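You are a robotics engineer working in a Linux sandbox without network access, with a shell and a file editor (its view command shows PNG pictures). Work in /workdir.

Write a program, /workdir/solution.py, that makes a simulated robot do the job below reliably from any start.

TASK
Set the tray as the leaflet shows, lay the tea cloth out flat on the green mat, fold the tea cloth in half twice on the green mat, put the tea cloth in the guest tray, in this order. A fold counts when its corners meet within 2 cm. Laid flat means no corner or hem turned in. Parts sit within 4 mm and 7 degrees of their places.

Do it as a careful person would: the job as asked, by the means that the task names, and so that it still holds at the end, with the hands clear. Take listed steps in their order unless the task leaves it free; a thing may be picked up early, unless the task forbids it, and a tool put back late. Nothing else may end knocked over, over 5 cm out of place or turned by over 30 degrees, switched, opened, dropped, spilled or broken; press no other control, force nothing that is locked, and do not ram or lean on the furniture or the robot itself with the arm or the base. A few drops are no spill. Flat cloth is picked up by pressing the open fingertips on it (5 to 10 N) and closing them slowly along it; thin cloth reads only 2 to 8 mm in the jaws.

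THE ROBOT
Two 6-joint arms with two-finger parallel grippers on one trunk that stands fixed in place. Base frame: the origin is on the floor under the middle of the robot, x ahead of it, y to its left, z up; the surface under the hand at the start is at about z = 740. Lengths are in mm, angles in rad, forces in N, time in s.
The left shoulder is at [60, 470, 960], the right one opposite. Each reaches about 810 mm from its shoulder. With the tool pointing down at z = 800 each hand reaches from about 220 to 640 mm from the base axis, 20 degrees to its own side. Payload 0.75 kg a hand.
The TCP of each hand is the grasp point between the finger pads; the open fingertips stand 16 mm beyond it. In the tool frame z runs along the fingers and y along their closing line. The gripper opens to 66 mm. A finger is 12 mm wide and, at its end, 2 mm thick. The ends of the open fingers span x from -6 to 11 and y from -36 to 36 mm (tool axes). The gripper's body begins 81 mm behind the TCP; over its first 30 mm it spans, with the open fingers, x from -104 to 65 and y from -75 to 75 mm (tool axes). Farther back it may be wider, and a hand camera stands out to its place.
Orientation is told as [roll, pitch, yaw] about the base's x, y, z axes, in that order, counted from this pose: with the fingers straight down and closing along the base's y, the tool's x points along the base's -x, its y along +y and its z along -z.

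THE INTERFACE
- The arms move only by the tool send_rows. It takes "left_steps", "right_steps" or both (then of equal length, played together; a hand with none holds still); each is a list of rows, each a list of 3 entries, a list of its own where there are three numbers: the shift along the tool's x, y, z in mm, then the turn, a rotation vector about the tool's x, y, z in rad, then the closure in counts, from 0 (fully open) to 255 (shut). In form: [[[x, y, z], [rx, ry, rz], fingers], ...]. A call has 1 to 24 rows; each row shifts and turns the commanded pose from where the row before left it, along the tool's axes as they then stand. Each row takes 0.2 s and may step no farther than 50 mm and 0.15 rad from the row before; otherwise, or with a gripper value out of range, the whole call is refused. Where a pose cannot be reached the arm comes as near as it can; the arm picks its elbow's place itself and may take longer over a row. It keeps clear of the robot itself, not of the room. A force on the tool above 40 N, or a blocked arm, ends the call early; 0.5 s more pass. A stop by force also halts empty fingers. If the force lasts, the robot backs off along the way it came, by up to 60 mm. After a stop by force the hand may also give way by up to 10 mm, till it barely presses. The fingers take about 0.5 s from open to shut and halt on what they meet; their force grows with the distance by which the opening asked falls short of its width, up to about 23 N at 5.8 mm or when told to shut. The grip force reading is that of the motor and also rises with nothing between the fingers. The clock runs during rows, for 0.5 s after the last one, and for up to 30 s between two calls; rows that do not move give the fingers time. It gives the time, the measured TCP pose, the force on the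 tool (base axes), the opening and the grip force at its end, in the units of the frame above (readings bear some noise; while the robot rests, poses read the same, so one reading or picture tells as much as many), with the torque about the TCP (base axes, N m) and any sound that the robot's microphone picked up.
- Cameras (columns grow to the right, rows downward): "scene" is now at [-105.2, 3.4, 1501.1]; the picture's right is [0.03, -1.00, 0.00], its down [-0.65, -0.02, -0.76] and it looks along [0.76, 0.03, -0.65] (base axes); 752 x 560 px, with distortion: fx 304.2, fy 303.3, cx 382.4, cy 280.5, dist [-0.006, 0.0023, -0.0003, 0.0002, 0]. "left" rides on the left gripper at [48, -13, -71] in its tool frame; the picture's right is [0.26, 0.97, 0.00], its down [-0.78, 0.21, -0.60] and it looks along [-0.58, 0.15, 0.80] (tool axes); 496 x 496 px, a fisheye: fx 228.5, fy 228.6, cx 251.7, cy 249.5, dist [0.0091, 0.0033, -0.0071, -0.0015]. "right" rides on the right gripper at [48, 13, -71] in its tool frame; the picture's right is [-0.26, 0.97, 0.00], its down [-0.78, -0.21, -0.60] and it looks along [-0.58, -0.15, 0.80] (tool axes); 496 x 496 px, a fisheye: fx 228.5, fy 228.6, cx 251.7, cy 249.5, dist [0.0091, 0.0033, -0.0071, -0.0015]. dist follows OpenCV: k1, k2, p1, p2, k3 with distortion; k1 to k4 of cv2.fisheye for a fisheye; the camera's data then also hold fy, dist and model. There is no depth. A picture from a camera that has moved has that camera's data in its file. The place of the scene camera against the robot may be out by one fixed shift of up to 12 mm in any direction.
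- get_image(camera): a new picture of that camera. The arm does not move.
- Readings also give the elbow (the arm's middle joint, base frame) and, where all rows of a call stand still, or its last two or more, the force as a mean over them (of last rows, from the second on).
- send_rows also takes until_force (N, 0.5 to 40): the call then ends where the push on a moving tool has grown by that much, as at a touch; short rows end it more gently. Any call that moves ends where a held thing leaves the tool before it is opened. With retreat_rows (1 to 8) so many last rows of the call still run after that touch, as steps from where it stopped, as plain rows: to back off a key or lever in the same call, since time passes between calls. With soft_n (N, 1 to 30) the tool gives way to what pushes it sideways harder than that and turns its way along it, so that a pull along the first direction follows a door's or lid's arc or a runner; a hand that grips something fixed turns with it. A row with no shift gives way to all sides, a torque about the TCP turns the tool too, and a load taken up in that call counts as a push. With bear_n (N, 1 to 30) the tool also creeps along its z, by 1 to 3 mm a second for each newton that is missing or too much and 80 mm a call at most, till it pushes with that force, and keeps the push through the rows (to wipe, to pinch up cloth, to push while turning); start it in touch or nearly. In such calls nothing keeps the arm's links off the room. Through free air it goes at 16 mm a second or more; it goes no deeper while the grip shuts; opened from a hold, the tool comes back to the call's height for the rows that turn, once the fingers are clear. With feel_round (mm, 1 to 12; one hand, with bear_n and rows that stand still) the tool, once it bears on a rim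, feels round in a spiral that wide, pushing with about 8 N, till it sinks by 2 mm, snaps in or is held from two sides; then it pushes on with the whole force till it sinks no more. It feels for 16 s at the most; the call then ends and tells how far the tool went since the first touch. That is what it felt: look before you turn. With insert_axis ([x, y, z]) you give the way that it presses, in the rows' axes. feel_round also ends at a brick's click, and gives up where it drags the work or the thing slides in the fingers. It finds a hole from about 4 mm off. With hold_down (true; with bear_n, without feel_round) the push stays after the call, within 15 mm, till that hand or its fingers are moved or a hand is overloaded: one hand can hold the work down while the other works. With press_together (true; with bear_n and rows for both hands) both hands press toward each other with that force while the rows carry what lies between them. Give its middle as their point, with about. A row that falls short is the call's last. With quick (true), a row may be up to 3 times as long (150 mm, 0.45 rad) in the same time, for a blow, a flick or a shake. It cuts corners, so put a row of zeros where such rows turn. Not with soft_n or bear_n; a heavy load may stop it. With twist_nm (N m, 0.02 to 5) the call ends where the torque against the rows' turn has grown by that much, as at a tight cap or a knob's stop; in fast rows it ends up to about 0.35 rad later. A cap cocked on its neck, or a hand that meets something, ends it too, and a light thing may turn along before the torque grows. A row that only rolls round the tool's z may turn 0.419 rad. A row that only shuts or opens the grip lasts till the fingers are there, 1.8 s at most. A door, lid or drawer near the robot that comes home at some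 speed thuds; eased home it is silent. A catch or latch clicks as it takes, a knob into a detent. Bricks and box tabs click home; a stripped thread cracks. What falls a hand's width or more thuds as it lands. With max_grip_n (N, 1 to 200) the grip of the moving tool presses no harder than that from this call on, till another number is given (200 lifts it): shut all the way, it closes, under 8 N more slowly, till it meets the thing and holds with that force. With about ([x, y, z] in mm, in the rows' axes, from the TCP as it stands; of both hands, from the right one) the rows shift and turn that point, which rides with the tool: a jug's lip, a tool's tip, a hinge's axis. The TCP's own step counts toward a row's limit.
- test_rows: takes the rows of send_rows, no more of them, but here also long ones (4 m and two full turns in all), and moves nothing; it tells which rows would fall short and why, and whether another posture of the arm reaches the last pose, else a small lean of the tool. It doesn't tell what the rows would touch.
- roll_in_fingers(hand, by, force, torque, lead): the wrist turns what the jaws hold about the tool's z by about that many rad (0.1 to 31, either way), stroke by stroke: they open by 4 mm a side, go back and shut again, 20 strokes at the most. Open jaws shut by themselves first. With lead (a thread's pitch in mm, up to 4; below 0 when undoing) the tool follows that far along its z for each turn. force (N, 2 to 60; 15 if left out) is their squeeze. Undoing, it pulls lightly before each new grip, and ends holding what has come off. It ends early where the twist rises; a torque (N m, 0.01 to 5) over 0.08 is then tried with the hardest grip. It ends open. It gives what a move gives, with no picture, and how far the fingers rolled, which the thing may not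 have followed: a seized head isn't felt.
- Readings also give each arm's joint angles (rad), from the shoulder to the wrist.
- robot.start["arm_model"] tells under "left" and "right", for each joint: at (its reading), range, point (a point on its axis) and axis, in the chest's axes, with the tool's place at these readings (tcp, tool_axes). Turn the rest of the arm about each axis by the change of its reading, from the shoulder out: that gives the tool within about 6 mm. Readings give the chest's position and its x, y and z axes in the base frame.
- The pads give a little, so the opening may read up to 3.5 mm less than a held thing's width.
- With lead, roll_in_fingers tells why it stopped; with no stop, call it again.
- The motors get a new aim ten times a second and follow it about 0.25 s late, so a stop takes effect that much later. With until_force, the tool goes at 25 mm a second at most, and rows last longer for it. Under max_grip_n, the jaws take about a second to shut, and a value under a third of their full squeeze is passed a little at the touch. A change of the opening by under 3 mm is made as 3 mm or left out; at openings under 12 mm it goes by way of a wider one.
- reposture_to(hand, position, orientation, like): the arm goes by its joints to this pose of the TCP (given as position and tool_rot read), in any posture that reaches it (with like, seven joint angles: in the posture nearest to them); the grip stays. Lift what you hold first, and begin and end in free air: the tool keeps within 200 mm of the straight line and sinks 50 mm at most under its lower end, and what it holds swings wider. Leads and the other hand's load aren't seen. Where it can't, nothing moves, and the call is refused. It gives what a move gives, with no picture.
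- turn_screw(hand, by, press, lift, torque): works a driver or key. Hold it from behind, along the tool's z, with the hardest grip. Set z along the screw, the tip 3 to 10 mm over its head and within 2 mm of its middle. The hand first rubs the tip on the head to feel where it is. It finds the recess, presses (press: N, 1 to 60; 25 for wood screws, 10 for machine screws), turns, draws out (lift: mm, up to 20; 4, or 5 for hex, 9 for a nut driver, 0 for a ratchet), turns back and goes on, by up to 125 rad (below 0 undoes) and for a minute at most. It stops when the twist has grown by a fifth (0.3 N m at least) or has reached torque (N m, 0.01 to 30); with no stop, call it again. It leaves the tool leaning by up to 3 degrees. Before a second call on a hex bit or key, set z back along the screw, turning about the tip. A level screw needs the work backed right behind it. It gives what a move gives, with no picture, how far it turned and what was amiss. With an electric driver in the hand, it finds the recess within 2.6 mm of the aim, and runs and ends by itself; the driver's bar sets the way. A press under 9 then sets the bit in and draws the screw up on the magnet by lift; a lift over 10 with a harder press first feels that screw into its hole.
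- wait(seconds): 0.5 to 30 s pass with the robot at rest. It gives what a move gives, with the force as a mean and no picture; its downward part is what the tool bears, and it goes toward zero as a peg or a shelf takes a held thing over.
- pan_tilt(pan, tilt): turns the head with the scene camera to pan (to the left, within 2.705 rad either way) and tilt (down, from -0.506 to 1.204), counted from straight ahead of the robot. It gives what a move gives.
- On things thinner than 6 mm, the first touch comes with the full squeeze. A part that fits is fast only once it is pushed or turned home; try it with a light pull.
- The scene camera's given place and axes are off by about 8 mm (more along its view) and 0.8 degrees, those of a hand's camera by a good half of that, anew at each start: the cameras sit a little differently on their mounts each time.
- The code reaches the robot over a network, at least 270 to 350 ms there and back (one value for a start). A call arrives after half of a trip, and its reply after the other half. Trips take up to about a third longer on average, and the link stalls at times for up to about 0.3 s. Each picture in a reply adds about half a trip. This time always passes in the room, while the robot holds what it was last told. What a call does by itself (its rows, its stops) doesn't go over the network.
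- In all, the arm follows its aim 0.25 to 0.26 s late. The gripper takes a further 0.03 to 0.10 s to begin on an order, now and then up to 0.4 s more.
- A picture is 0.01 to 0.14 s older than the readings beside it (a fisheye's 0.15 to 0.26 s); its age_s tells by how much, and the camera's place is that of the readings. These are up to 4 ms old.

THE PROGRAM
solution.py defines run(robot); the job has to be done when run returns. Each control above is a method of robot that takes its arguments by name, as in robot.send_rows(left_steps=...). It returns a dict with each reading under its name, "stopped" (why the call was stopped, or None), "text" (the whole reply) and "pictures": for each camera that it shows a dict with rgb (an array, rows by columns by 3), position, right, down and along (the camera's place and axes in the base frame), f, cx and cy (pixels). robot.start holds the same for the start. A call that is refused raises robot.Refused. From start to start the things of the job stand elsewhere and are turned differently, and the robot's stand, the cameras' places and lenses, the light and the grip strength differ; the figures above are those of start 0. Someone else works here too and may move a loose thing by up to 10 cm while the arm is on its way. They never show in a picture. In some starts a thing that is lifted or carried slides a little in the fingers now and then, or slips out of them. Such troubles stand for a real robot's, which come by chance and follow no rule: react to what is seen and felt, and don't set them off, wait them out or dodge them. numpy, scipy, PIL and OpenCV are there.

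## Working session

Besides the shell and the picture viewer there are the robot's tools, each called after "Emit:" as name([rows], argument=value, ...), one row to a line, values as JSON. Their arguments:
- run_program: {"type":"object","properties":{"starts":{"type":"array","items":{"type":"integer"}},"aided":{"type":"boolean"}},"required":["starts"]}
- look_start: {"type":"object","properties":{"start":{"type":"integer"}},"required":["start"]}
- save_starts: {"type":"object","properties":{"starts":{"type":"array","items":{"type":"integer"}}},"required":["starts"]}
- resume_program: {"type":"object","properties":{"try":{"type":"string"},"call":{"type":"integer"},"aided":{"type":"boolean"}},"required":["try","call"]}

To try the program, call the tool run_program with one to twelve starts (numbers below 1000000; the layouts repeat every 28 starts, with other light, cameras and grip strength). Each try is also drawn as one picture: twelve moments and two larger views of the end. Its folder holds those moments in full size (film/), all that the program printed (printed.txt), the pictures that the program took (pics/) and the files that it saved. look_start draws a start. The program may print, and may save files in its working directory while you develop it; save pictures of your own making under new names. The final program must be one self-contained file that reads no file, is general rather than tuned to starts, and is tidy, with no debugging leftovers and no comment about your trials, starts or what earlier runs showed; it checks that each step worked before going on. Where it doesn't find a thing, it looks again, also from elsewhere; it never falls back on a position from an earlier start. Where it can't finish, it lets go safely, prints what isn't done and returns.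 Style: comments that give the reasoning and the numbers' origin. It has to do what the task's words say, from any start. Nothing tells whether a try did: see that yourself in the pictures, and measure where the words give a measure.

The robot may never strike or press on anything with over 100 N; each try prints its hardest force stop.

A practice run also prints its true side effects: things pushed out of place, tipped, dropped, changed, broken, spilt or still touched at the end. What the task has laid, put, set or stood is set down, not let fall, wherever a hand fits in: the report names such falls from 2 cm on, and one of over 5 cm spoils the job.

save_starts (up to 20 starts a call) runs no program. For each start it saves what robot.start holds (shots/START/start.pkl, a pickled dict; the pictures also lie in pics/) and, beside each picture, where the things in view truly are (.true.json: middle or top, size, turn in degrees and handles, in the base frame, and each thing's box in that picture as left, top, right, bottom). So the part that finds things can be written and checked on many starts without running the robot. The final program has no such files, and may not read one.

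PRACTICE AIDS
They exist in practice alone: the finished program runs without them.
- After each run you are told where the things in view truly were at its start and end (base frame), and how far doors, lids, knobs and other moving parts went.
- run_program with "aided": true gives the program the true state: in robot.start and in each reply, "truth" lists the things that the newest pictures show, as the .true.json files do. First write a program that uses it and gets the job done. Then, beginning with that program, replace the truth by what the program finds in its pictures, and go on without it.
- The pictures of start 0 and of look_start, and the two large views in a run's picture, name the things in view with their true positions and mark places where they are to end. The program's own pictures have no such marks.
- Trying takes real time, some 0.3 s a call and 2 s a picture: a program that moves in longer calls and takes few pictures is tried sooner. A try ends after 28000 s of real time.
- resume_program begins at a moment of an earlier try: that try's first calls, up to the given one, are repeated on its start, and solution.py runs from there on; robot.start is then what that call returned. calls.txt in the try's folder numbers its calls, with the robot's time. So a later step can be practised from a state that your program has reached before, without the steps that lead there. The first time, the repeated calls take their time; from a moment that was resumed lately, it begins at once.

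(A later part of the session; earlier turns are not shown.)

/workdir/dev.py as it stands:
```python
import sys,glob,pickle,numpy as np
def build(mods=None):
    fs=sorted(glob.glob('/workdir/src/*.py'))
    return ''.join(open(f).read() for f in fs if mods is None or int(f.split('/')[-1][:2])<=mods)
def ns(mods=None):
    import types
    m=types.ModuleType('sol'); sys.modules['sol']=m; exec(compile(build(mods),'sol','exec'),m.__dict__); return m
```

Emit:
run_program(starts=[28,31,38,39,43,51,1,9,14,17,18,21], aided=true)

```text
start 28: the program ran to its end; ended at 339 s after 204 calls; force stops 0; side effects: none; picture: runs/084_start28/film.png
truly, at the start (base frame, mm): drip bowl middle [538.0, 494.0, 755.0], turned 112.0 degrees; tea mug middle [589.0, 247.0, 777.0], turned 169.0 degrees; tea infuser middle [747.0, 346.0, 764.0], turned 168.0 degrees; mug lid middle [633.0, 352.0, 754.0], turned -1.0 degrees; tea cloth middle [417.0, 321.0, 760.0], its own corners [[359.0, 416.0, 750.0], [331.0, 248.0, 749.0], [463.0, 222.0, 745.0], [513.0, 392.0, 745.0]], 32% lying open; green mat top [465.0, 30.0, 740.0], turned -90.0 degrees; tray top [413.0, -300.0, 746.0], turned -90.0 degrees; bamboo basket middle [418.0, 321.0, 755.0], turned -102.0 degrees
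truly, at the end (base frame, mm): drip bowl middle [562.0, -252.0, 761.0], turned 117.0 degrees; tea mug middle [589.0, 247.0, 777.0], turned 169.0 degrees; tea infuser middle [747.0, 346.0, 764.0], turned 168.0 degrees; mug lid middle [633.0, 352.0, 754.0], turned -1.0 degrees; tea cloth middle [417.0, 321.0, 760.0], its own corners [[359.0, 416.0, 750.0], [331.0, 248.0, 749.0], [463.0, 222.0, 745.0], [513.0, 392.0, 745.0]], 32% lying open; green mat top [465.0, 30.0, 740.0], turned -90.0 degrees; tray top [416.0, -298.0, 746.0], turned -90.0 degrees; guest tray middle [463.0, -299.0, 748.0], turned 180.0 degrees; guest tray leaflet middle [737.0, -46.0, 873.0], turned -89.0 degrees; bamboo basket middle [418.0, 321.0, 755.0], turned -102.0 degrees

start 31: the program ran to its end; ended at 67 s after 42 calls; force stops 0; side effects: gt dish is still touched; picture: runs/084_start31/film.png
truly, at the start (base frame, mm): drip bowl middle [552.0, 397.0, 755.0], turned 155.0 degrees; tea mug middle [676.0, 148.0, 777.0], turned 90.0 degrees; tea infuser middle [547.0, 145.0, 764.0], turned -12.0 degrees; mug lid middle [628.0, 264.0, 754.0], turned 179.0 degrees; tea cloth middle [368.0, 230.0, 760.0], its own corners [[285.0, 303.0, 750.0], [307.0, 134.0, 749.0], [441.0, 147.0, 745.0], [439.0, 325.0, 745.0]], 32% lying open; green mat top [465.0, -70.0, 740.0], turned -90.0 degrees; tray top [413.0, -400.0, 746.0], turned -90.0 degrees; bamboo basket middle [369.0, 230.0, 755.0], turned -85.0 degrees; guest tray middle [460.0, -400.0, 748.0], turned -180.0 degrees
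truly, at the end (base frame, mm): drip bowl middle [552.0, 392.0, 755.0], turned 154.0 degrees; tea mug middle [676.0, 148.0, 777.0], turned 90.0 degrees; tea infuser middle [547.0, 145.0, 764.0], turned -12.0 degrees; mug lid middle [628.0, 264.0, 754.0], turned 179.0 degrees; tea cloth middle [368.0, 230.0, 760.0], its own corners [[285.0, 303.0, 750.0], [307.0, 134.0, 749.0], [441.0, 147.0, 745.0], [439.0, 325.0, 745.0]], 32% lying open; green mat top [465.0, -70.0, 740.0], turned -90.0 degrees; tray top [413.0, -400.0, 746.0], turned -90.0 degrees; bamboo basket middle [369.0, 230.0, 755.0], turned -85.0 degrees; guest tray middle [460.0, -400.0, 748.0], turned -180.0 degrees

start 38: the program ran to its end; ended at 85 s after 50 calls; force stops 0; side effects: gt dish is still touched; picture: runs/084_start38/film.png
truly, at the start (base frame, mm): drip bowl middle [519.0, 467.0, 755.0], turned -16.0 degrees; tea mug middle [593.0, 157.0, 777.0], turned -140.0 degrees; tea infuser middle [598.0, 364.0, 764.0], turned 37.0 degrees; mug lid middle [761.0, 400.0, 754.0], turned -138.0 degrees; tea cloth middle [400.0, 280.0, 760.0], its own corners [[373.0, 387.0, 750.0], [295.0, 236.0, 749.0], [413.0, 171.0, 745.0], [513.0, 318.0, 745.0]], 32% lying open; green mat top [465.0, 30.0, 740.0], turned -90.0 degrees; tray top [413.0, -300.0, 746.0], turned -90.0 degrees; bamboo basket middle [401.0, 279.0, 755.0], turned -120.0 degrees
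truly, at the end (base frame, mm): drip bowl middle [398.0, -35.0, 768.0], turned -80.0 degrees; tea mug middle [593.0, 157.0, 777.0], turned -140.0 degrees; tea infuser middle [598.0, 364.0, 764.0], turned 37.0 degrees; mug lid middle [761.0, 400.0, 754.0], turned -138.0 degrees; tea cloth middle [400.0, 280.0, 760.0], its own corners [[373.0, 387.0, 750.0], [295.0, 236.0, 749.0], [413.0, 171.0, 745.0], [513.0, 318.0, 745.0]], 32% lying open; green mat top [465.0, 30.0, 740.0], turned -90.0 degrees; tray top [413.0, -300.0, 746.0], turned -90.0 degrees; guest tray middle [460.0, -300.0, 748.0], turned 180.0 degrees; bamboo basket middle [401.0, 279.0, 755.0], turned -120.0 degrees; guest tray leaflet middle [806.0, 98.0, 873.0], turned -86.0 degrees; red tin middle [410.0, -970.0, 750.0], turned -90.0 degrees

start 39: the program ran to its end; ended at 361 s after 238 calls; force stops 0; side effects: none; picture: runs/084_start39/film.png
truly, at the start (base frame, mm): drip bowl middle [724.0, 343.0, 755.0], turned 81.0 degrees; tea mug middle [667.0, 259.0, 777.0], turned -24.0 degrees; tea infuser middle [547.0, 242.0, 764.0], turned 86.0 degrees; mug lid middle [548.0, 343.0, 754.0], turned -177.0 degrees; tea cloth middle [393.0, 219.0, 760.0], its own corners [[330.0, 310.0, 750.0], [310.0, 142.0, 749.0], [444.0, 122.0, 745.0], [485.0, 295.0, 745.0]], 32% lying open; green mat top [465.0, -70.0, 740.0], turned -90.0 degrees; tray top [413.0, -400.0, 746.0], turned -90.0 degrees; bamboo basket middle [394.0, 220.0, 755.0], turned -99.0 degrees
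truly, at the end (base frame, mm): drip bowl middle [557.0, -356.0, 766.0], turned 13.0 degrees; tea mug middle [667.0, 259.0, 777.0], turned -24.0 degrees; tea infuser middle [547.0, 242.0, 764.0], turned 86.0 degrees; mug lid middle [548.0, 343.0, 754.0], turned -177.0 degrees; tea cloth middle [393.0, 219.0, 760.0], its own corners [[330.0, 310.0, 750.0], [310.0, 142.0, 749.0], [444.0, 122.0, 745.0], [485.0, 295.0, 745.0]], 32% lying open; green mat top [465.0, -70.0, 740.0], turned -90.0 degrees; tray top [411.0, -404.0, 746.0], turned -90.0 degrees; guest tray middle [458.0, -404.0, 748.0], turned 180.0 degrees; guest tray leaflet middle [690.0, -36.0, 873.0], turned -95.0 degrees

start 43: the program ran to its end; ended at 402 s after 167 calls; force stops 0; side effects: none; picture: runs/084_start43/film.png
truly, at the start (base frame, mm): drip bowl middle [635.0, 261.0, 755.0], turned -1.0 degrees; tea mug middle [575.0, 130.0, 777.0], turned 51.0 degrees; tea infuser middle [479.0, 59.0, 764.0], turned -107.0 degrees; mug lid middle [546.0, 344.0, 754.0], turned -176.0 degrees; tea cloth middle [347.0, 253.0, 760.0], its own corners [[271.0, 333.0, 750.0], [277.0, 163.0, 749.0], [412.0, 164.0, 745.0], [427.0, 341.0, 745.0]], 32% lying open; green mat top [415.0, -120.0, 740.0], turned -90.0 degrees; tray top [363.0, -450.0, 746.0], turned -90.0 degrees; guest tray middle [410.0, -450.0, 748.0], turned 180.0 degrees
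truly, at the end (base frame, mm): drip bowl middle [635.0, 261.0, 755.0], turned -1.0 degrees; tea mug middle [575.0, 130.0, 777.0], turned 51.0 degrees; tea infuser middle [455.0, 54.0, 764.0], turned -108.0 degrees; mug lid middle [546.0, 344.0, 754.0], turned -176.0 degrees; tea cloth middle [398.0, -79.0, 745.0], its own corners [[430.0, 25.0, 805.0], [450.0, 25.0, 780.0], [451.0, -232.0, 747.0], [485.0, -209.0, 742.0]], 50% lying open; green mat top [415.0, -120.0, 740.0], turned -90.0 degrees; tray top [363.0, -450.0, 746.0], turned -90.0 degrees; guest tray middle [410.0, -450.0, 748.0], turned 180.0 degrees

start 51: the program ran to its end; ended at 278 s after 178 calls; force stops 0; side effects: none; picture: runs/084_start51/film.png
truly, at the start (base frame, mm): drip bowl middle [554.0, 92.0, 755.0], turned 110.0 degrees; tea mug middle [648.0, 218.0, 777.0], turned 12.0 degrees; tea infuser middle [456.0, 314.0, 764.0], turned -173.0 degrees; mug lid middle [652.0, 97.0, 754.0], turned -1.0 degrees; tea cloth middle [355.0, 78.0, 760.0], its own corners [[276.0, 155.0, 750.0], [290.0, -14.0, 749.0], [425.0, -7.0, 745.0], [431.0, 171.0, 745.0]], 33% lying open; green mat top [415.0, -170.0, 740.0], turned -90.0 degrees; tray top [363.0, -500.0, 746.0], turned -90.0 degrees; bamboo basket middle [356.0, 79.0, 755.0], turned -87.0 degrees
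truly, at the end (base frame, mm): drip bowl middle [511.0, -452.0, 761.0], turned 19.0 degrees; tea mug middle [648.0, 218.0, 777.0], turned 12.0 degrees; tea infuser middle [456.0, 314.0, 764.0], turned -173.0 degrees; mug lid middle [652.0, 97.0, 754.0], turned -1.0 degrees; tea cloth middle [355.0, 78.0, 760.0], its own corners [[276.0, 155.0, 750.0], [290.0, -14.0, 749.0], [425.0, -7.0, 745.0], [431.0, 171.0, 745.0]], 33% lying open; green mat top [415.0, -170.0, 740.0], turned -90.0 degrees; tray top [364.0, -500.0, 746.0], turned -90.0 degrees; guest tray middle [411.0, -500.0, 748.0], turned 180.0 degrees; guest tray leaflet middle [696.0, -227.0, 873.0], turned -89.0 degrees

start 1: the program ran to its end; ended at 410 s after 173 calls; force stops 0; side effects: none; picture: runs/084_start1/film.png
truly, at the start (base frame, mm): drip bowl middle [536.0, 140.0, 755.0], turned -33.0 degrees; tea mug middle [731.0, 277.0, 777.0], turned 37.0 degrees; tea infuser middle [547.0, 336.0, 764.0], turned -108.0 degrees; mug lid middle [690.0, 407.0, 754.0], turned 83.0 degrees; tea cloth middle [384.0, 235.0, 760.0], its own corners [[303.0, 311.0, 750.0], [321.0, 142.0, 749.0], [456.0, 152.0, 745.0], [458.0, 329.0, 745.0]], 32% lying open; green mat top [465.0, -70.0, 740.0], turned -90.0 degrees; tray top [413.0, -400.0, 746.0], turned -90.0 degrees; bamboo basket middle [386.0, 236.0, 755.0], turned -86.0 degrees
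truly, at the end (base frame, mm): drip bowl middle [536.0, 140.0, 755.0], turned -33.0 degrees; tea mug middle [731.0, 277.0, 777.0], turned 37.0 degrees; tea infuser middle [547.0, 336.0, 764.0], turned -108.0 degrees; mug lid middle [690.0, 407.0, 754.0], turned 83.0 degrees; tea cloth middle [397.0, -30.0, 743.0], its own corners [[483.0, 118.0, 743.0], [468.0, -178.0, 741.0], [469.0, -170.0, 746.0], [446.0, 127.0, 749.0]], 52% lying open; green mat top [465.0, -70.0, 740.0], turned -90.0 degrees; tray top [413.0, -400.0, 746.0], turned -90.0 degrees; guest tray middle [460.0, -400.0, 748.0], turned 180.0 degrees

start 9: the program ran to its end; ended at 450 s after 185 calls; force stops 0; side effects: none; picture: runs/084_start9/film.png
truly, at the start (base frame, mm): drip bowl middle [526.0, 368.0, 755.0], turned 5.0 degrees; tea mug middle [691.0, 249.0, 777.0], turned 165.0 degrees; tea infuser middle [639.0, 360.0, 764.0], turned 148.0 degrees; mug lid middle [521.0, 493.0, 754.0], turned 139.0 degrees; tea cloth middle [376.0, 328.0, 760.0], its own corners [[295.0, 403.0, 750.0], [313.0, 234.0, 749.0], [448.0, 244.0, 745.0], [450.0, 422.0, 745.0]], 33% lying open; green mat top [465.0, 30.0, 740.0], turned -90.0 degrees; tray top [413.0, -300.0, 746.0], turned -90.0 degrees; bamboo basket middle [378.0, 328.0, 755.0], turned -86.0 degrees
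truly, at the end (base frame, mm): drip bowl middle [526.0, 368.0, 755.0], turned 5.0 degrees; tea mug middle [691.0, 249.0, 777.0], turned 165.0 degrees; tea infuser middle [639.0, 360.0, 764.0], turned 148.0 degrees; mug lid middle [521.0, 493.0, 754.0], turned 139.0 degrees; tea cloth middle [369.0, -10.0, 750.0], its own corners [[306.0, 142.0, 741.0], [320.0, -71.0, 741.0], [408.0, -120.0, 741.0], [454.0, 126.0, 741.0]], 48% lying open; green mat top [465.0, 30.0, 740.0], turned -90.0 degrees; tray top [413.0, -300.0, 746.0], turned -90.0 degrees; bamboo basket middle [378.0, 328.0, 755.0], turned -86.0 degrees; red tin middle [410.0, -970.0, 750.0], turned -90.0 degrees

start 14: the program ran to its end; ended at 468 s after 173 calls; force stops 0; side effects: none; picture: runs/084_start14/film.png
truly, at the start (base frame, mm): drip bowl middle [545.0, 394.0, 755.0], turned 175.0 degrees; tea mug middle [604.0, 204.0, 777.0], turned -75.0 degrees; tea infuser middle [726.0, 281.0, 764.0], turned 142.0 degrees; mug lid middle [609.0, 306.0, 754.0], turned -152.0 degrees; tea cloth middle [392.0, 307.0, 760.0], its own corners [[312.0, 383.0, 750.0], [327.0, 214.0, 749.0], [462.0, 222.0, 745.0], [467.0, 399.0, 745.0]], 32% lying open; green mat top [465.0, -70.0, 740.0], turned -90.0 degrees; tray top [413.0, -400.0, 746.0], turned -90.0 degrees; bamboo basket middle [394.0, 307.0, 755.0], turned -87.0 degrees
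truly, at the end (base frame, mm): drip bowl middle [545.0, 394.0, 755.0], turned 175.0 degrees; tea mug middle [604.0, 204.0, 777.0], turned -75.0 degrees; tea infuser middle [726.0, 281.0, 764.0], turned 142.0 degrees; mug lid middle [609.0, 306.0, 754.0], turned -152.0 degrees; tea cloth middle [370.0, -45.0, 746.0], its own corners [[442.0, -112.0, 742.0], [440.0, -106.0, 759.0], [445.0, -106.0, 741.0], [445.0, -106.0, 743.0]], 27% lying open; green mat top [465.0, -70.0, 740.0], turned -90.0 degrees; tray top [413.0, -400.0, 746.0], turned -90.0 degrees; guest tray middle [460.0, -400.0, 748.0], turned 180.0 degrees; bamboo basket middle [394.0, 307.0, 755.0], turned -87.0 degrees

start 17: the program ran to its end; ended at 395 s after 186 calls; force stops 0; side effects: gt cloth on the floor; picture: runs/084_start17/film.png
truly, at the start (base frame, mm): drip bowl middle [535.0, 477.0, 755.0], turned 147.0 degrees; tea mug middle [664.0, 272.0, 777.0], turned 97.0 degrees; tea infuser middle [578.0, 272.0, 764.0], turned 132.0 degrees; mug lid middle [695.0, 392.0, 754.0], turned -105.0 degrees; tea cloth middle [386.0, 272.0, 760.0], its own corners [[329.0, 367.0, 750.0], [299.0, 200.0, 749.0], [431.0, 172.0, 745.0], [483.0, 342.0, 745.0]], 32% lying open; green mat top [465.0, -20.0, 740.0], turned -90.0 degrees; tray top [413.0, -350.0, 746.0], turned -90.0 degrees; bamboo basket middle [387.0, 272.0, 755.0], turned -102.0 degrees; guest tray middle [460.0, -350.0, 748.0], turned 180.0 degrees
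truly, at the end (base frame, mm): drip bowl middle [535.0, 477.0, 755.0], turned 147.0 degrees; tea mug middle [664.0, 272.0, 777.0], turned 97.0 degrees; tea infuser middle [578.0, 272.0, 764.0], turned 132.0 degrees; mug lid middle [695.0, 392.0, 754.0], turned -105.0 degrees; tea cloth middle [222.0, 697.0, 9.0], its own corners [[56.0, 750.0, 1.0], [242.0, 779.0, 1.0], [383.0, 638.0, 2.0], [240.0, 546.0, 1.0]], 50% lying open; green mat top [465.0, -20.0, 740.0], turned -90.0 degrees; tray top [413.0, -350.0, 746.0], turned -90.0 degrees
solution.py:1310: RuntimeWarning: overflow encountered in multiply
  beside = cv2.distanceTransform(np.uint8(~blue), cv2.DIST_L2, 3) * plan.scale < 7

start 18: the program ran to its end; ended at 409 s after 179 calls; force stops 0; side effects: none; picture: runs/084_start18/film.png
truly, at the start (base frame, mm): drip bowl middle [587.0, 402.0, 755.0], turned -148.0 degrees; tea mug middle [741.0, 437.0, 777.0], turned -61.0 degrees; tea infuser middle [753.0, 345.0, 764.0], turned 76.0 degrees; mug lid middle [627.0, 505.0, 754.0], turned -81.0 degrees; tea cloth middle [397.0, 379.0, 760.0], its own corners [[301.0, 433.0, 750.0], [359.0, 273.0, 749.0], [487.0, 315.0, 745.0], [446.0, 488.0, 745.0]], 32% lying open; green mat top [465.0, 30.0, 740.0], turned -90.0 degrees; tray top [413.0, -300.0, 746.0], turned -90.0 degrees; bamboo basket middle [399.0, 380.0, 755.0], turned -72.0 degrees
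truly, at the end (base frame, mm): drip bowl middle [587.0, 402.0, 755.0], turned -148.0 degrees; tea mug middle [741.0, 437.0, 777.0], turned -61.0 degrees; tea infuser middle [753.0, 345.0, 764.0], turned 76.0 degrees; mug lid middle [627.0, 505.0, 754.0], turned -81.0 degrees; tea cloth middle [440.0, 83.0, 747.0], its own corners [[287.0, -17.0, 747.0], [516.0, 1.0, 748.0], [591.0, 188.0, 741.0], [305.0, 192.0, 752.0]], 64% lying open; green mat top [465.0, 30.0, 740.0], turned -90.0 degrees; tray top [413.0, -300.0, 746.0], turned -90.0 degrees; bamboo basket middle [399.0, 380.0, 755.0], turned -72.0 degrees; red tin middle [410.0, -970.0, 750.0], turned -90.0 degrees

start 21: the program ran to its end; ended at 452 s after 187 calls; force stops 0; side effects: none; picture: runs/084_start21/film.png
truly, at the start (base frame, mm): drip bowl middle [590.0, 265.0, 755.0], turned -100.0 degrees; tea mug middle [434.0, 447.0, 777.0], turned 85.0 degrees; tea infuser middle [701.0, 355.0, 764.0], turned -9.0 degrees; mug lid middle [588.0, 360.0, 754.0], turned -70.0 degrees; tea cloth middle [378.0, 235.0, 760.0], its own corners [[308.0, 321.0, 750.0], [303.0, 151.0, 749.0], [438.0, 143.0, 745.0], [464.0, 318.0, 745.0]], 32% lying open; green mat top [465.0, -70.0, 740.0], turned -90.0 degrees; tray top [413.0, -400.0, 746.0], turned -90.0 degrees; bamboo basket middle [380.0, 235.0, 755.0], turned -94.0 degrees
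truly, at the end (base frame, mm): drip bowl middle [590.0, 265.0, 755.0], turned -100.0 degrees; tea mug middle [434.0, 447.0, 777.0], turned 85.0 degrees; tea infuser middle [701.0, 355.0, 764.0], turned -9.0 degrees; mug lid middle [588.0, 360.0, 754.0], turned -70.0 degrees; tea cloth middle [555.0, -24.0, 752.0], its own corners [[580.0, 14.0, 746.0], [435.0, -93.0, 741.0], [614.0, -176.0, 741.0], [633.0, 47.0, 741.0]], 44% lying open; green mat top [465.0, -70.0, 740.0], turned -90.0 degrees; tray top [413.0, -400.0, 746.0], turned -90.0 degrees; guest tray middle [460.0, -400.0, 748.0], turned 180.0 degrees
```

```bash
cd /workdir; for s in 28 31 38; do echo == $s; cut -c1-260 runs/084_start$s/out.txt | grep -v SNAP | head -70; done
```

```text
== 28
[28] layout 0 t 39.30
[30] survey {'drip bowl': ([0.0, 2.0, 0.0], 0), 'tea mug': ([2.0, -2.0, 0.0], 0), 'tea infuser': ([0.0, 1.0, 0.0], 0), 'mug lid': ([-3.0, -1.0, 0.0], 0)}
[30] > relay t 47 drip bowl
[30] > take t 47 left drip bowl
[33] measure drip bowl true [534.8 493.6 740. ] tilt 0 top 770.00 guess [0.4 2.  0. ] seen [  4.3  -1.1 -12.2] 54
[42] grip left 51.90 tilt 0.20 in hand [5.1 0.4 1.3] part [534.8 492.6 740. ] 0
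[42] > carry t 66 left drip bowl
[44] grip left 51.90 tilt 0.20 in hand [4.5 0.4 1.1] part [534.8 492.6 747. ] 0
[47] grip left 51.90 tilt 0.21 in hand [5.9 0.8 3.9] part [400.7 -38.6 755. ] 1
[49] release left F [ 2.3 -1.9  0.1] off [-3.3  5.4  5. ] 1 776.00
[54] survey {'drip bowl': ([-0.0, 0.0, 0.0], 0), 'tea mug': ([2.0, -2.0, 0.0], 0), 'tea infuser': ([0.0, 1.0, 0.0], 0), 'mug lid': ([-4.0, -1.0, 0.0], 0)}
[54] > seat t 90 drip bowl
[54] > take t 90 right drip bowl
[57] measure drip bowl true [396.7 -34.6 740. ] tilt 0 top 770.00 guess [-0.2  0.1  0. ] seen [  2.8   0.1 -10.4] 55
[66] grip right 51.50 tilt 0.01 in hand [4.5 0.5 4.8] part [398.7 -35.6 740. ] 1
[66] > carry t 110 right drip bowl
[68] grip right 51.50 tilt 0.01 in hand [4.3 0.5 5.4] part [398.7 -36.6 745. ] 1
[70] grip right 51.50 tilt 0.02 in hand [3.8 0.1 6.2] part [ 555.4 -253.6  780. ] 2
[72] measure drip bowl true [ 556.4 -253.6  780. ] tilt 2 top 813.00 guess [-0.8  0.9 -9. ] seen [ 0.4  4.4 -2.5] 41
[78] release right F [-3.7 -1.3  0.7] off [-0.5 -0.6 10. ] 1 791.00
[82] measure drip bowl true [ 552.4 -252.5  746. ] tilt 0 top 776.00 guess [0.5 0.6 4. ] seen [  1.4   6.7 -18.2] 71
[84] survey {'drip bowl': ([-11.0, 4.0, 10.0], 0), 'tea mug': ([2.0, -2.0, 0.0], 0), 'tea infuser': ([0.0, 1.0, 0.0], 0), 'mug lid': ([-3.0, -1.0, 0.0], 0)}
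[84] > seat t 136 drip bowl
[84] > take t 136 right drip bowl
[87] measure drip bowl true [ 552.4 -252.5  746. ] tilt 0 top 776.00 guess [-11.1   4.4  10. ] seen [  6.4   4.2 -20.5] 71
[90] measure drip bowl true [ 552.4 -252.5  746. ] tilt 0 top 776.00 guess [-5.1 -1.6 10. ] seen [  2.2   8.  -19.6] 70
[96] > recover t 156 a finger has met the drip bowl's rim
[96] trying again: a finger has met the drip bowl's rim
[101] survey {'drip bowl': ([-11.0, 4.0, 10.0], 0), 'tea mug': ([2.0, -2.0, 0.0], 0), 'tea infuser': ([0.0, 2.0, 0.0], 0), 'mug lid': ([-4.0, -1.0, 0.0], 0)}
[101] > seat t 165 drip bowl
[101] > take t 165 right drip bowl
[104] measure drip bowl true [ 552.4 -252.5  746. ] tilt 0 top 776.00 guess [-10.6   4.1  10. ] seen [  6.7   4.2 -20.1] 72
[107] measure drip bowl true [ 552.4 -252.5  746. ] tilt 0 top 776.00 guess [-5.1 -2.4 10. ] seen [-0.4  1.2 -8.9] 56
[116] grip right 53.80 tilt 0.01 in hand [ 1.  -0.3 10.2] part [ 553.4 -251.5  746. ] 0
[116] > carry t 188 right drip bowl
[118] grip right 53.80 tilt 0.00 in hand [ 0.8 -0.4  9.5] part [ 552.4 -251.5  768. ] 0
[120] grip right 53.80 tilt 0.01 in hand [ 1.6  0.8 10.8] part [ 551.4 -252.5  774. ] 0
[122] measure drip bowl true [ 551.4 -252.5  775. ] tilt 0 top 805.00 guess [ 0.3  0.6 -9.2] seen [ 0.7  6.2 -6.4] 54
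[125] release right F [-3.2 -1.3  0.6] off [3.6 1.4 8. ] 0 789.00
[129] measure drip bowl true [ 552.4 -252.5  741. ] tilt 19 top 791.00 guess [0.5 0.6 9. ] seen [-1.4  5.4 -6.3] 48
[131] survey {'drip bowl': ([-8.0, 1.0, 15.0], 19), 'tea mug': ([2.0, -2.0, 0.0], 0), 'tea infuser': ([0.0, 1.0, 0.0], 0), 'mug lid': ([-4.0, -1.0, 0.0], 0)}
[131] > seat t 208 drip bowl
[131] > take t 208 right drip bowl
[134] measure drip bowl true [ 552.4 -252.5  741. ] tilt 19 top 791.00 guess [-8.2  1.3 15. ] seen [ 0.3  3.3 -5.3] 58
[143] grip right 52.30 tilt 0.00 in hand [ 3.9 -0.8 11.5] part [ 553.4 -251.5  744. ] 11
[143] > carry t 227 right drip bowl
[146] grip right 52.30 tilt 0.00 in hand [ 4.  -0.2 12.2] part [ 552.4 -251.5  919. ] 11
[148] grip right 52.30 tilt 0.01 in hand [ 3.9  0.3 13. ] part [ 552.4 -256.5  925. ] 11
[150] measure drip bowl true [ 552.4 -256.5  926. ] tilt 11 top 966.00 guess [-0.8  2.  -7.1] seen [0.1 3.7 0.4] 42
[156] release right F [ 0.3 -0.1  0.3] off [ 1.5 -0.6  7. ] 11 797.00
[160] measure drip bowl true [ 553.4 -252.5  746. ] tilt 0 top 776.00 guess [-0.5  0.6  4. ] seen [  2.4   6.9 -18.1] 72
[162] survey {'drip bowl': ([-12.0, 5.0, 10.0], 0), 'tea mug': ([2.0, -2.0, 0.0], 0), 'tea infuser': ([-1.0, 1.0, 0.0], 0), 'mug lid': ([-4.0, -1.0, 0.0], 0)}
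[162] > seat t 264 drip bowl
[162] > take t 264 right drip bowl
[165] measure drip bowl true [ 553.4 -252.5  746. ] tilt 0 top 776.00 guess [-12.2   4.5  10. ] seen [  7.1   4.4 -19.8] 72
[168] measure drip bowl true [ 553.4 -252.5  746. ] tilt 0 top 776.00 guess [-3.5 -1.9 10. ] seen [  2.4   7.5 -19.8] 71
[174] > recover t 283 a finger has met the drip bowl's rim
[174] trying again: a finger has met the drip bowl's rim
[179] survey {'drip bowl': ([-12.0, 5.0, 10.0], 0), 'tea mug': ([2.0, -2.0, 0.0], 0), 'tea infuser': ([-1.0, 1.0, 0.0], 0), 'mug lid': ([-3.0, -1.0, 0.0], 0)}
[179] > seat t 293 drip bowl
[179] > take t 293 right drip bowl
[182] measure drip bowl true [ 553.4 -252.5  746. ] tilt 0 top 776.00 guess [-12.1   5.4  10. ] seen [  4.7   4.2 -14.7] 59
[185] measure drip bowl true [ 553.4 -252.5  746. ] tilt 0 top 776.00 guess [-4.4 -1.7 10. ] seen [  2.4   7.6 -20. ] 72
[187] > recover t 308 a finger has met the drip bowl's rim
[187] trying again: a finger has met the drip bowl's rim
[192] survey {'drip bowl': ([-13.0, 5.0, 10.0], 0), 'tea mug': ([2.0, -2.0, 0.0], 0), 'tea infuser': ([0.0, 1.0, 0.0], 0), 'mug lid': ([-3.0, -1.0, 0.0], 0)}
[192] > seat t 317 drip bowl
[192] > take t 317 right drip bowl
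[195] measure drip bowl true [ 554.4 -252.5  746. ] tilt 0 top 776.00 guess [-12.7   5.3  10. ] seen [  6.5   4.  -20.8] 70
[198] measure drip bowl true [ 554.4 -252.5  746. ] tilt 0 top 776.00 guess [-4.  -1.1 10. ] seen [  1.7   7.5 -19.4] 72
== 31
[28] layout 3 t 39.50
[30] survey {'drip bowl': ([-2.0, 1.0, 0.0], 0), 'tea mug': ([0.0, 1.0, 0.0], 0), 'tea infuser': ([0.0, 1.0, 0.0], 0), 'mug lid': ([-4.0, -1.0, 0.0], 0)}
[30] > relay t 47 drip bowl
[30] > take t 47 left drip bowl
[33] measure drip bowl true [550.2 392.5 740. ] tilt 0 top 770.00 guess [-2.2  1.5  0. ] seen [ 11.4   0.1 -22.1] 27
[42] grip left 50.60 tilt 0.17 in hand [12.4 -0.4 -3.6] part [550.2 387.5 740. ] 0
[42] > recover t 66 the drip bowl is not in the left hand
[42] trying again: the drip bowl is not in the left hand
[42] Traceback (most recent call last):
  File "solution.py", line 2336, in go
    try: f(Rec(robot))
         ~^^^^^^^^^^^^
  File "solution.py", line 2441, in run
    J=setting(A); J.set_tray(); A.park(); A.look('scene')
                  ~~~~~~~~~~^^
  File "solution.py", line 1293, in set_tray
    self.recover(trouble)
    ~~~~~~~~~~~~^^^^^^^^^
  File "solution.py", line 2414, in f
    return getattr(Setting,name)(self,*a,**k)
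           ~~~~~~~~~~~~~~~~~~~~~^^^^^^^^^^^^^
  File "solution.py", line 1269, in recover
    raise trouble
  File "solution.py", line 1285, in set_tray
    self.relay(next((p for p in loose if self.plan("left", p, self.relay_spot(p))), part))
    ~~~~~~~~~~^^^^^^^^^^^^^^^^^^^^^^^^^^^^^^^^^^^^^^^^^^^^^^^^^^^^^^^^^^^^^^^^^^^^^^^^^^^^
  File "solution.py", line 2414, in f
    return getattr(Setting,name)(self,*a,**k)
           ~~~~~~~~~~~~~~~~~~~~~^^^^^^^^^^^^^
  File "solution.py", line 1217, in relay
    _, axes = end = self.take("left", part, spot)
                    ~~~~~~~~~^^^^^^^^^^^^^^^^^^^^
  File "solution.py", line 2414, in f
    return getattr(Setting,name)(self,*a,**k)
           ~~~~~~~~~~~~~~~~~~~~~^^^^^^^^^^^^^
  File "solution.py", line 1190, in take
    self.check_grip(hand, part)
    ~~~~~~~~~~~~~~~^^^^^^^^^^^^
  File "solution.py", line 2425, in check_grip
    A=J.arms; A.look(hand); p,R=A.pose(hand); c,tilt,top=tp(A,part.name); P('grip',hand,A.opening[hand],'tilt %.2f'%np.arccos(-R[2,2]),'in hand',(c-p)@R,'part',c,tilt); Setting.check_grip(J,hand,part)
                                                                                                                                                                         ~~~~~~~~~~~~~~~~~~^^^^^^^^^^^^^
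  File "solution.py", line 1195, in check_grip
    raise Trouble("the %s is not in the %s hand" % (part.name, hand))
<run_path>.Trouble: the drip bowl is not in the left hand

[42] real 93.22
== 38
[28] layout 10 t 40.10
[30] survey {'drip bowl': ([1.0, 1.0, 0.0], 0), 'tea mug': ([1.0, -0.0, 0.0], 0), 'tea infuser': ([-0.0, 1.0, 0.0], 0), 'mug lid': ([-6.0, -1.0, 0.0], 0)}
[30] > relay t 49 drip bowl
[30] > take t 49 left drip bowl
[33] measure drip bowl true [437.6 512.3 740. ] tilt 0 top 770.00 guess [ 80.4 -46.3   0. ] seen None 0
[36] measure drip bowl true [437.6 512.3 740. ] tilt 0 top 770.00 guess [ 1.9 -2.3  0. ] seen [  3.7   0.6 -12.4] 57
[45] grip left 51.80 tilt 0.16 in hand [ 4.9 -0.1  0.6] part [437.6 511.3 740. ] 0
[45] > carry t 72 left drip bowl
[47] grip left 51.80 tilt 0.16 in hand [ 4.9 -0.5  0.2] part [438.6 511.3 751. ] 0
[50] grip left 50.80 tilt 0.15 in hand [7.7 0.1 2.2] part [393.3 -35.4 751. ] 4
[50] > recover t 84 the drip bowl is not in the left hand
[50] trying again: the drip bowl is not in the left hand
[50] Traceback (most recent call last):
  File "solution.py", line 2336, in go
    try: f(Rec(robot))
         ~^^^^^^^^^^^^
  File "solution.py", line 2441, in run
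    J=setting(A); J.set_tray(); A.park(); A.look('scene')
                  ~~~~~~~~~~^^
  File "solution.py", line 1293, in set_tray
    self.recover(trouble)
    ~~~~~~~~~~~~^^^^^^^^^
  File "solution.py", line 2414, in f
    return getattr(Setting,name)(self,*a,**k)
           ~~~~~~~~~~~~~~~~~~~~~^^^^^^^^^^^^^
  File "solution.py", line 1269, in recover
    raise trouble
  File "solution.py", line 1285, in set_tray
    self.relay(next((p for p in loose if self.plan("left", p, self.relay_spot(p))), part))
    ~~~~~~~~~~^^^^^^^^^^^^^^^^^^^^^^^^^^^^^^^^^^^^^^^^^^^^^^^^^^^^^^^^^^^^^^^^^^^^^^^^^^^^
  File "solution.py", line 2414, in f
    return getattr(Setting,name)(self,*a,**k)
           ~~~~~~~~~~~~~~~~~~~~~^^^^^^^^^^^^^
  File "solution.py", line 1218, in relay
    held = self.carry("left", part, end)
  File "solution.py", line 2414, in f
    return getattr(Setting,name)(self,*a,**k)
           ~~~~~~~~~~~~~~~~~~~~~^^^^^^^^^^^^^
  File "solution.py", line 1205, in carry
    self.check_grip(hand, part)
    ~~~~~~~~~~~~~~~^^^^^^^^^^^^
  File "solution.py", line 2425, in check_grip
    A=J.arms; A.look(hand); p,R=A.pose(hand); c,tilt,top=tp(A,part.name); P('grip',hand,A.opening[hand],'tilt %.2f'%np.arccos(-R[2,2]),'in hand',(c-p)@R,'part',c,tilt); Setting.check_grip(J,hand,part)
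                                                                                                                                                                         ~~~~~~~~~~~~~~~~~~^^^^^^^^^^^^^
  File "solution.py", line 1195, in check_grip
    raise Trouble("the %s is not in the %s hand" % (part.name, hand))
<run_path>.Trouble: the drip bowl is not in the left hand

[50] real 135.09
```

```bash
cd /workdir && for s in 39 51; do echo == $s; cut -c1-200 runs/084_start$s/out.txt | grep -v SNAP | grep -v survey | head -42; done; for s in 43 1 9 14 17 18 21; do echo == $s; cut -c1-230 runs/084_start$s/out.txt | grep -v SNAP | grep -v '^  ' | grep -v pinched| head -60; done | cut -c1-200 > /tmp/cl.txt; wc /tmp/cl.txt
```

```text
== 39
[28] layout 11 t 40.00
[30] > relay t 47 drip bowl
[30] > take t 47 left drip bowl
[33] measure drip bowl true [726.6 339.1 740. ] tilt 0 top 770.00 guess [1.4 0.9 0. ] seen [ 10.9  -3.5 -17.4] 38
[38] > recover t 62 the left hand can't reach [741. 333. 747.]
[38] trying again: the left hand can't reach [741. 333. 747.]
[43] > relay t 72 drip bowl
[43] > take t 72 left drip bowl
[46] measure drip bowl true [726.6 339.1 740. ] tilt 0 top 770.00 guess [1.4 0.9 0. ] seen [  6.5  -3.2 -12.5] 41
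[51] grip left 51.30 tilt 0.59 in hand [11.1 -0.8 -4.4] part [726.6 340.1 740. ] 1
[51] > carry t 88 left drip bowl
[53] grip left 51.30 tilt 0.61 in hand [11.7 -0.7 -4.3] part [725.6 341.1 759. ] 1
[56] grip left 51.30 tilt 0.60 in hand [12.3  0.3 -2.8] part [398.7 -34.2 753. ] 0
[58] release left F [-0.3 -0.3  0.6] off [-4.3  4.8  9. ] 0 779.00
[63] > seat t 112 drip bowl
[63] > take t 112 right drip bowl
[66] measure drip bowl true [395.7 -34.2 740. ] tilt 0 top 770.00 guess [ 0.3 -0.9  0. ] seen [ 0.5  0.  -0.1] 72
[73] grip right 54.00 tilt 0.01 in hand [-1.1 -0.8 13.3] part [397.7 -36.2 740. ] 0
[73] > carry t 130 right drip bowl
[75] grip right 54.00 tilt 0.03 in hand [-2.  -0.4 13.7] part [395.7 -38.2 743. ] 1
[77] grip right 54.00 tilt 0.02 in hand [-1.3 -1.4 14.2] part [ 564.1 -354.1  770. ] 1
[79] measure drip bowl true [ 564.1 -354.1  770. ] tilt 1 top 802.00 guess [0.6 1.6 1. ] seen [ 5.9 -0.3 -6.5] 31
[86] release right F [-1.5 -1.3  4.9] off [-0.3 -1.4  2. ] 0 782.00
[90] measure drip bowl true [ 558.1 -355.1  743. ] tilt 9 top 785.00 guess [1.3 0.4 7. ] seen [ 4.   1.7 -7.4] 63
[92] > seat t 158 drip bowl
[92] > take t 158 right drip bowl
[95] measure drip bowl true [ 558.1 -355.1  743. ] tilt 9 top 785.00 guess [-8.6  4.1 13. ] seen [ 0.7 -0.  -1.8] 60
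[103] grip right 52.40 tilt 0.00 in hand [-0.7 -2.2 13.4] part [ 558.  -356.1  743. ] 9
[103] > carry t 176 right drip bowl
[105] grip right 52.40 tilt 0.01 in hand [-1.3 -1.6 12.9] part [ 556. -356.  761.] 9
[107] grip right 52.40 tilt 0.01 in hand [-1.  -1.7 12.7] part [ 557. -356.  767.] 8
[109] measure drip bowl true [ 557. -356.  767.] tilt 9 top 808.00 guess [ 0.4  1.9 -2. ] seen [ 4.3  1.  -3.6] 28
[116] release right F [-0.9  0.3  0.3] off [-2.3 -2.4 -1. ] 8 790.00
[120] measure drip bowl true [ 559.  -356.1  743. ] tilt 10 top 784.00 guess [0.3 1.4 7. ] seen [ 4.3  1.7 -9.2] 55
[122] > seat t 200 drip bowl
[122] > take t 200 right drip bowl
[125] measure drip bowl true [ 559.  -356.1  743. ] tilt 10 top 784.00 guess [-9.   6.1 13. ] seen [ 0.7 -0.3 -2.8] 55
[134] grip right 52.10 tilt 0.00 in hand [ 0.8 -2.1 11.5] part [ 559.  -357.1  745. ] 10
[134] > carry t 219 right drip bowl
[136] grip right 52.10 tilt 0.01 in hand [ 0.8 -2.1 11.8] part [ 557. -358.  765.] 10
[138] grip right 52.10 tilt 0.01 in hand [ 1.  -1.8 10.7] part [ 558.  -357.1  771. ] 10
[140] measure drip bowl true [ 559.  -357.1  771. ] tilt 10 top 811.00 guess [ 0.1  2.4 -4.2] seen None 26
== 51
[29] layout 23 t 41.50
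[31] > relay t 49 drip bowl
[31] > take t 49 left drip bowl
[34] measure drip bowl true [554.6  91.2 740. ] tilt 0 top 770.00 guess [9.4 0.8 0. ] seen None 18
[37] measure drip bowl true [554.6  91.2 740. ] tilt 0 top 770.00 guess [-0.6  2.1  0. ] seen [ 8.6 -3.8 -9.4] 45
[45] grip left 51.10 tilt 0.61 in hand [16.8 -0.7 -1.5] part [556.6  93.2 740. ] 1
[45] > carry t 71 left drip bowl
[47] grip left 51.10 tilt 0.60 in hand [17.  -0.5 -1.2] part [556.6  95.2 744. ] 1
[49] grip left 51.40 tilt 0.61 in hand [21.4 -1.3  4.3] part [434.7 -90.9 742. ] 8
[51] release left F [-2.   4.8  1. ] off [-3.3  6.1  8. ] 8 788.00
[56] > seat t 92 drip bowl
[56] > take t 92 right drip bowl
[59] measure drip bowl true [435.7 -91.9 740. ] tilt 0 top 770.00 guess [ 7.6 -0.8  0. ] seen [ 0.3  0.4 -0.2] 72
[68] grip right 54.10 tilt 0.01 in hand [-0.9  1.3 12.8] part [433.7 -88.9 740. ] 0
[68] > carry t 111 right drip bowl
[70] grip right 54.10 tilt 0.02 in hand [-0.7  1.  13. ] part [430.7 -92.9 742. ] 1
[72] grip right 54.00 tilt 0.02 in hand [ 0.3  0.3 15. ] part [ 514.  -446.8  766. ] 1
[74] measure drip bowl true [ 514.  -446.8  766. ] tilt 1 top 798.00 guess [ 1.1 -0.9  2.2] seen [ 4.5 -5.4 -6.2] 36
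[81] release right F [-0.1 -0.3  1.9] off [-0.8 -0.3 -4. ] 0 777.00
[85] measure drip bowl true [ 511.  -452.8  746. ] tilt 0 top 776.00 guess [0.8 0.3 4. ] seen [  4.2  -6.2 -18.1] 72
[87] > seat t 139 drip bowl
[87] > take t 139 right drip bowl
[90] measure drip bowl true [ 511.  -452.8  746. ] tilt 0 top 776.00 guess [-9.3  8.5 10. ] seen [  1.4  -2.8 -10.6] 38
[93] measure drip bowl true [ 511.  -452.8  746. ] tilt 0 top 776.00 guess [-3.3  1.8 10. ] seen [  5.5  -6.8 -18.9] 67
[99] > recover t 157 a finger has met the drip bowl's rim
[99] trying again: a finger has met the drip bowl's rim
[104] > seat t 165 drip bowl
[104] > take t 165 right drip bowl
[107] measure drip bowl true [ 511.  -452.8  746. ] tilt 0 top 776.00 guess [-9.3  8.5 10. ] seen [  1.8  -2.2 -10.1] 46
[110] measure drip bowl true [ 511.  -452.8  746. ] tilt 0 top 776.00 guess [-2.3  4.  10. ] seen [  5.5  -7.  -18.8] 64
[112] > recover t 178 a finger has met the drip bowl's rim
[112] trying again: a finger has met the drip bowl's rim
[117] > seat t 186 drip bowl
[117] > take t 186 right drip bowl
[120] measure drip bowl true [ 511.  -452.8  746. ] tilt 0 top 776.00 guess [-9.4  8.9 10. ] seen [ 1.6 -3.  -9.5] 50
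[123] measure drip bowl true [ 511.  -452.8  746. ] tilt 0 top 776.00 guess [-2.   3.4 10. ] seen [  5.7  -7.3 -19.1] 64
[127] > recover t 202 a finger has met the drip bowl's rim
[127] trying again: a finger has met the drip bowl's rim
[132] > seat t 210 drip bowl
[132] > take t 210 right drip bowl
[135] measure drip bowl true [ 512.  -452.8  746. ] tilt 0 top 776.00 guess [-10.2   8.6  10. ] seen [  1.1  -2.9 -10.3] 45
[138] measure drip bowl true [ 512.  -452.8  746. ] tilt 0 top 776.00 guess [-3.7  4.6 10. ] seen [  4.9  -6.9 -18.7] 71
  242  3890 20956 /tmp/cl.txt
```

```bash
cd /workdir && cat sm.py sv.py pv.py tools.py | head -120
```

```text
"sm.py run [start]: short account"
import sys,glob,re
for d in sorted(glob.glob(f'runs/{sys.argv[1]}_start*'),key=lambda d:int(d.split('start')[1])):
    if len(sys.argv)>2 and d.split('start')[1] not in sys.argv[2].split(','): continue
    o=[]
    for l in open(d+'/out.txt'):
        m=re.match(r'\[(\d+)\] (.*)',l)
        if not m:
            if 'Error' in l or 'Trouble' in l: o.append('!!'+l.strip()[:70])
            continue
        n,t=m.groups(); w=t.split()
        if w[0]=='SURVEY':
            k=re.search(r'area (\S+) (lack (\S+)|box \d+ \d+) (\S+)',t); g=eval(t[t.rindex('['):])
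            o.append('%s%s'%(k[4][1:] if k[4][0]=='0' else k[4],'/L'+k[3] if k[3] else '')+(str(g).replace(' ','') if w[1] in('second_fold','into_tray') else str(sorted(g)[:2]).replace(' ','') if w[1]=='first_fold' else '')+('@'+n if w[1] in ('first_fold','second_fold') else ''))
        elif w[0]=='>': o.append({'hang_and_lay':'H'+''.join(x[0] for x in w[2:4]),'stroke':'s','out_of_basket':'B','draw_out':'D','first_fold':'F1','second_fold':'F2','into_tray':'T','recover':'R(%s@%s)'%(' '.join(w[2:])[-38:],n)}.get(w[1],w[1]))
        elif w[0] in('strip','packet') and w[1]=='None': o.append('no-'+w[0])
        elif w[0] in('DONE','real'): o.append(t)
    print(d[5:],' '.join(o))
"sv.py run starts n: the first n surveys, top view"
import sys; from tools import *
import dev
S=dev.ns(); ims=[]; n0,n1=[int(x) for x in sys.argv[3].split(':')]
for s in sys.argv[2].split(','):
    run=f'{sys.argv[1]}_start{s}/'; V,c,_=views(run,S); L=load(run); row=[]; last=None
    for i,v in V.items():
        if 'survey' not in L[i][1] or v.name!='scene' or 'tea cloth' not in v.truth: continue
        T=v.truth; C=np.array(T['tea cloth']['own_corners'],float)
        if last is not None and abs(C-last).max()<3: continue
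        last=C.copy(); C[:,:2]=S.world(c.value['mat'],C[:,:2]-T['green mat']['top'][:2])
        p=S.Plan(v,c.value['mat'][:2]+[-10,60],(460,560),742,1.8); im=up(p.image,.6); h,w=im.shape[:2]
        for k,q in enumerate(C):
            r,cc=(v.on_plane(v.project(q),742)[:2]-p.origin)/1.8; cv2.circle(im,(int(w-1-cc),int(h-1-r)),4,[(255,0,0),(255,255,0),(0,255,255),(255,0,255)][k],1)
        cv2.putText(im,'%s:%d %s'%(s,i,L[i][1]['survey']),(3,14),0,.5,(255,255,0),1); row.append(im)
    row=row[n0:n1]; ims+=row+[np.zeros((5,5,3),np.uint8)]*(n1-n0-len(row))
sheet(ims,min(n1-n0,6),'a')
"pv.py run:i,j,k ...: pictures at these calls (scene zoomed on the cloth)"
import sys; from tools import *
ims=[]; N=int(sys.argv[1])
for spec in sys.argv[2:]:
    run,idx=spec.split(':'); L=load(run+'/'); m=None; o=int(open(f'runs/{run}/out.txt').read()[1:].split(']')[0]) if 'RESUME' in open(f'runs/{run}/out.txt').read() else 0
    want=set()
    for x in idx.split(','):
        a,b=(x.split('-')*2)[:2]; want|=set(range(int(a),int(b)+1))
    for i,(n,k,r) in enumerate(L):
        for t in r.get('truth') or []:
            if t['name']=='tea cloth': m=t['centre']
        if i+o in want and n=='get_image':
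            c=r['pictures'][k['camera']]; im=lookat(c,m,span=480,n=N) if k['camera']=='scene' else cv2.resize(c['rgb'],(N,N),interpolation=cv2.INTER_AREA)
            im=(255*(im/255.)**.7).astype(np.uint8).copy(); cv2.putText(im,'%s %d %s'%(run[9:],i+o,k['camera'][0]),(3,14),0,.5,(255,255,0),1); ims.append(im)
sheet(ims,min(len(ims),1920//N),'a')
import numpy as np, cv2, pickle, glob, json
from PIL import Image
def load(run):
    return pickle.load(open(glob.glob(f'/workdir/runs/{run}log.pkl' if run[-1]=='/' else f'/workdir/runs/{run}*/log.pkl')[0],'rb'))
def project(c,P):
    P=np.asarray(P,float)-c['position']
    x,y,z=P@c['right'],P@c['down'],P@c['along']; k=c['dist']
    if c['model']=='fisheye':
        r=np.hypot(x,y)+1e-9; t=np.arctan2(r,z); t2=t*t
        s=t*(1+t2*(k[0]+t2*(k[1]+t2*(k[2]+t2*k[3]))))/r; u,v=x*s,y*s
    else:
        a,b=x/z,y/z; r2=a*a+b*b; s=1+r2*(k[0]+r2*(k[1]+r2*k[4]))
        u=a*s+2*k[2]*a*b+k[3]*(r2+2*a*a); v=b*s+k[2]*(r2+2*b*b)+2*k[3]*a*b
    return np.stack([c['cx']+c['f']*u,c['cy']+c['fy']*v],-1)
def plane(c,o,ex,ey,w,h,interp=cv2.INTER_CUBIC):
    i,j=np.meshgrid(np.arange(w)-w/2,np.arange(h)-h/2)
    uv=project(c,np.array(o)+i[...,None]*np.array(ex)+j[...,None]*np.array(ey)).astype(np.float32)
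    return cv2.remap(c['rgb'],uv[...,0],uv[...,1],interp)
def lookat(c,P,span=100,n=400):
    d=np.array(P)-c['position']; d/=np.linalg.norm(d); ex=np.cross(d,[0,0,1.]); ex/=np.linalg.norm(ex); ey=np.cross(d,ex)
    return plane(c,P,ex*span/n,ey*span/n,n,n)
def sheet(ims,cols,name):
    h=max(i.shape[0] for i in ims); w=max(i.shape[1] for i in ims); rows=-(-len(ims)//cols)
    W=np.zeros((rows*h,cols*w,3),np.uint8)
    for k,i in enumerate(ims):
        if i.ndim==2: i=np.dstack([i]*3)
        W[k//cols*h:k//cols*h+i.shape[0],k%cols*w:k%cols*w+i.shape[1]]=i
    Image.fromarray(W).save('/workdir/v/'+name+'.png')
def pics(run,cams=None,first=0,cols=4,name='a',scale=1.0,gamma=1.0):
    L=load(run); ims=[]; idx=[]
    for i,(n,k,r) in enumerate(L):
        if i>=first and n=='get_image' and (cams is None or k['camera'] in cams):
            im=r['pictures'][k['camera']]['rgb']
            if k['camera']=='scene': im=im[32:528,128:624]
            im=(255*(im/255.)**gamma).astype(np.uint8)
            im=cv2.resize(im,None,fx=scale,fy=scale,interpolation=cv2.INTER_AREA); cv2.putText(im,str(i),(5,20),0,.6,(255,255,0),2); ims.append(im); idx.append(i)
    sheet(ims,cols,name); return idx
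def views(run,S=None,call=None):
    "calibrated Views of a run: {index:View}, calibration"
    import dev
    S=S or dev.ns(); d=glob.glob(f'/workdir/runs/{run}'+'*'*(run[-1]!='/'))[0]; sn=pickle.load(open(d+'/snap.pkl','rb'))
    v=pickle.loads(sn[call or max(sn)])[1]; c=S.Calibration(v['mat'],v['tray']); c.value=v; out={}; op={'left':66,'right':66}
    for i,(n,k,r) in enumerate(load(run)):
        for h in op: op[h]=r.get(h+'_grip_width',op[h])
        if n=='get_image':
            w=S.View(k['camera'],r['pictures'][k['camera']]); w.opening=op.get(k['camera']); w.truth={t['name']:t for t in r.get('truth') or []}; out[i]=c.place(w)
    gain=pickle.loads(sn[call or max(sn)])[2].get('gain')
    if gain:
        for w in out.values(): w.image*=gain[w.name]
    else:
        for n in ('scene','left','right'):
            vs=[w for w in out.values() if w.name==n]
            if vs: c.balance(vs)
    return out,c,S
def up(im,g=.8): return (255*(np.clip(im,0,255)/255.)**g).astype(np.uint8)[::-1,::-1].copy()
def plans(run,size=160,scale=.4,cols=4,z=742,first=0,marks=True,cams=('left','right')):
    V,c,S=views(run); L=load(run); ims=[]; C=None
    for i,v in V.items():
        t=v.truth
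        if 'green mat' in t: m=t['green mat']['top'][:2]
        if i<first or 'centre' not in L[i][1]: continue
        sz=L[i][1].get('size',size); sc=scale*sz/size
        p=S.Plan(v,L[i][1]['centre'],sz,z,sc); im=up(p.image,.7); n=im.shape[0]-1
        if marks and 'tea cloth' in t:
            C=np.array(t['tea cloth']['own_corners']); C[:,:2]=S.world(c.value['mat'],C[:,:2]-m)
            for k,q in enumerate(C):
                w=v.on_plane(v.project(q),z); r,cc=(w[:2]-p.origin)/sc; cv2.circle(im,(int(n-cc),int(n-r)),4,[(255,0,0),(255,255,0),(0,255,255),(255,0,255)][k],1)
        cv2.putText(im,str(i),(5,20),0,.6,(255,255,0),2); ims.append(im)
    sheet(ims,cols,'a')
def sides(run,cols=6,first=0,span=130,n=300):
```

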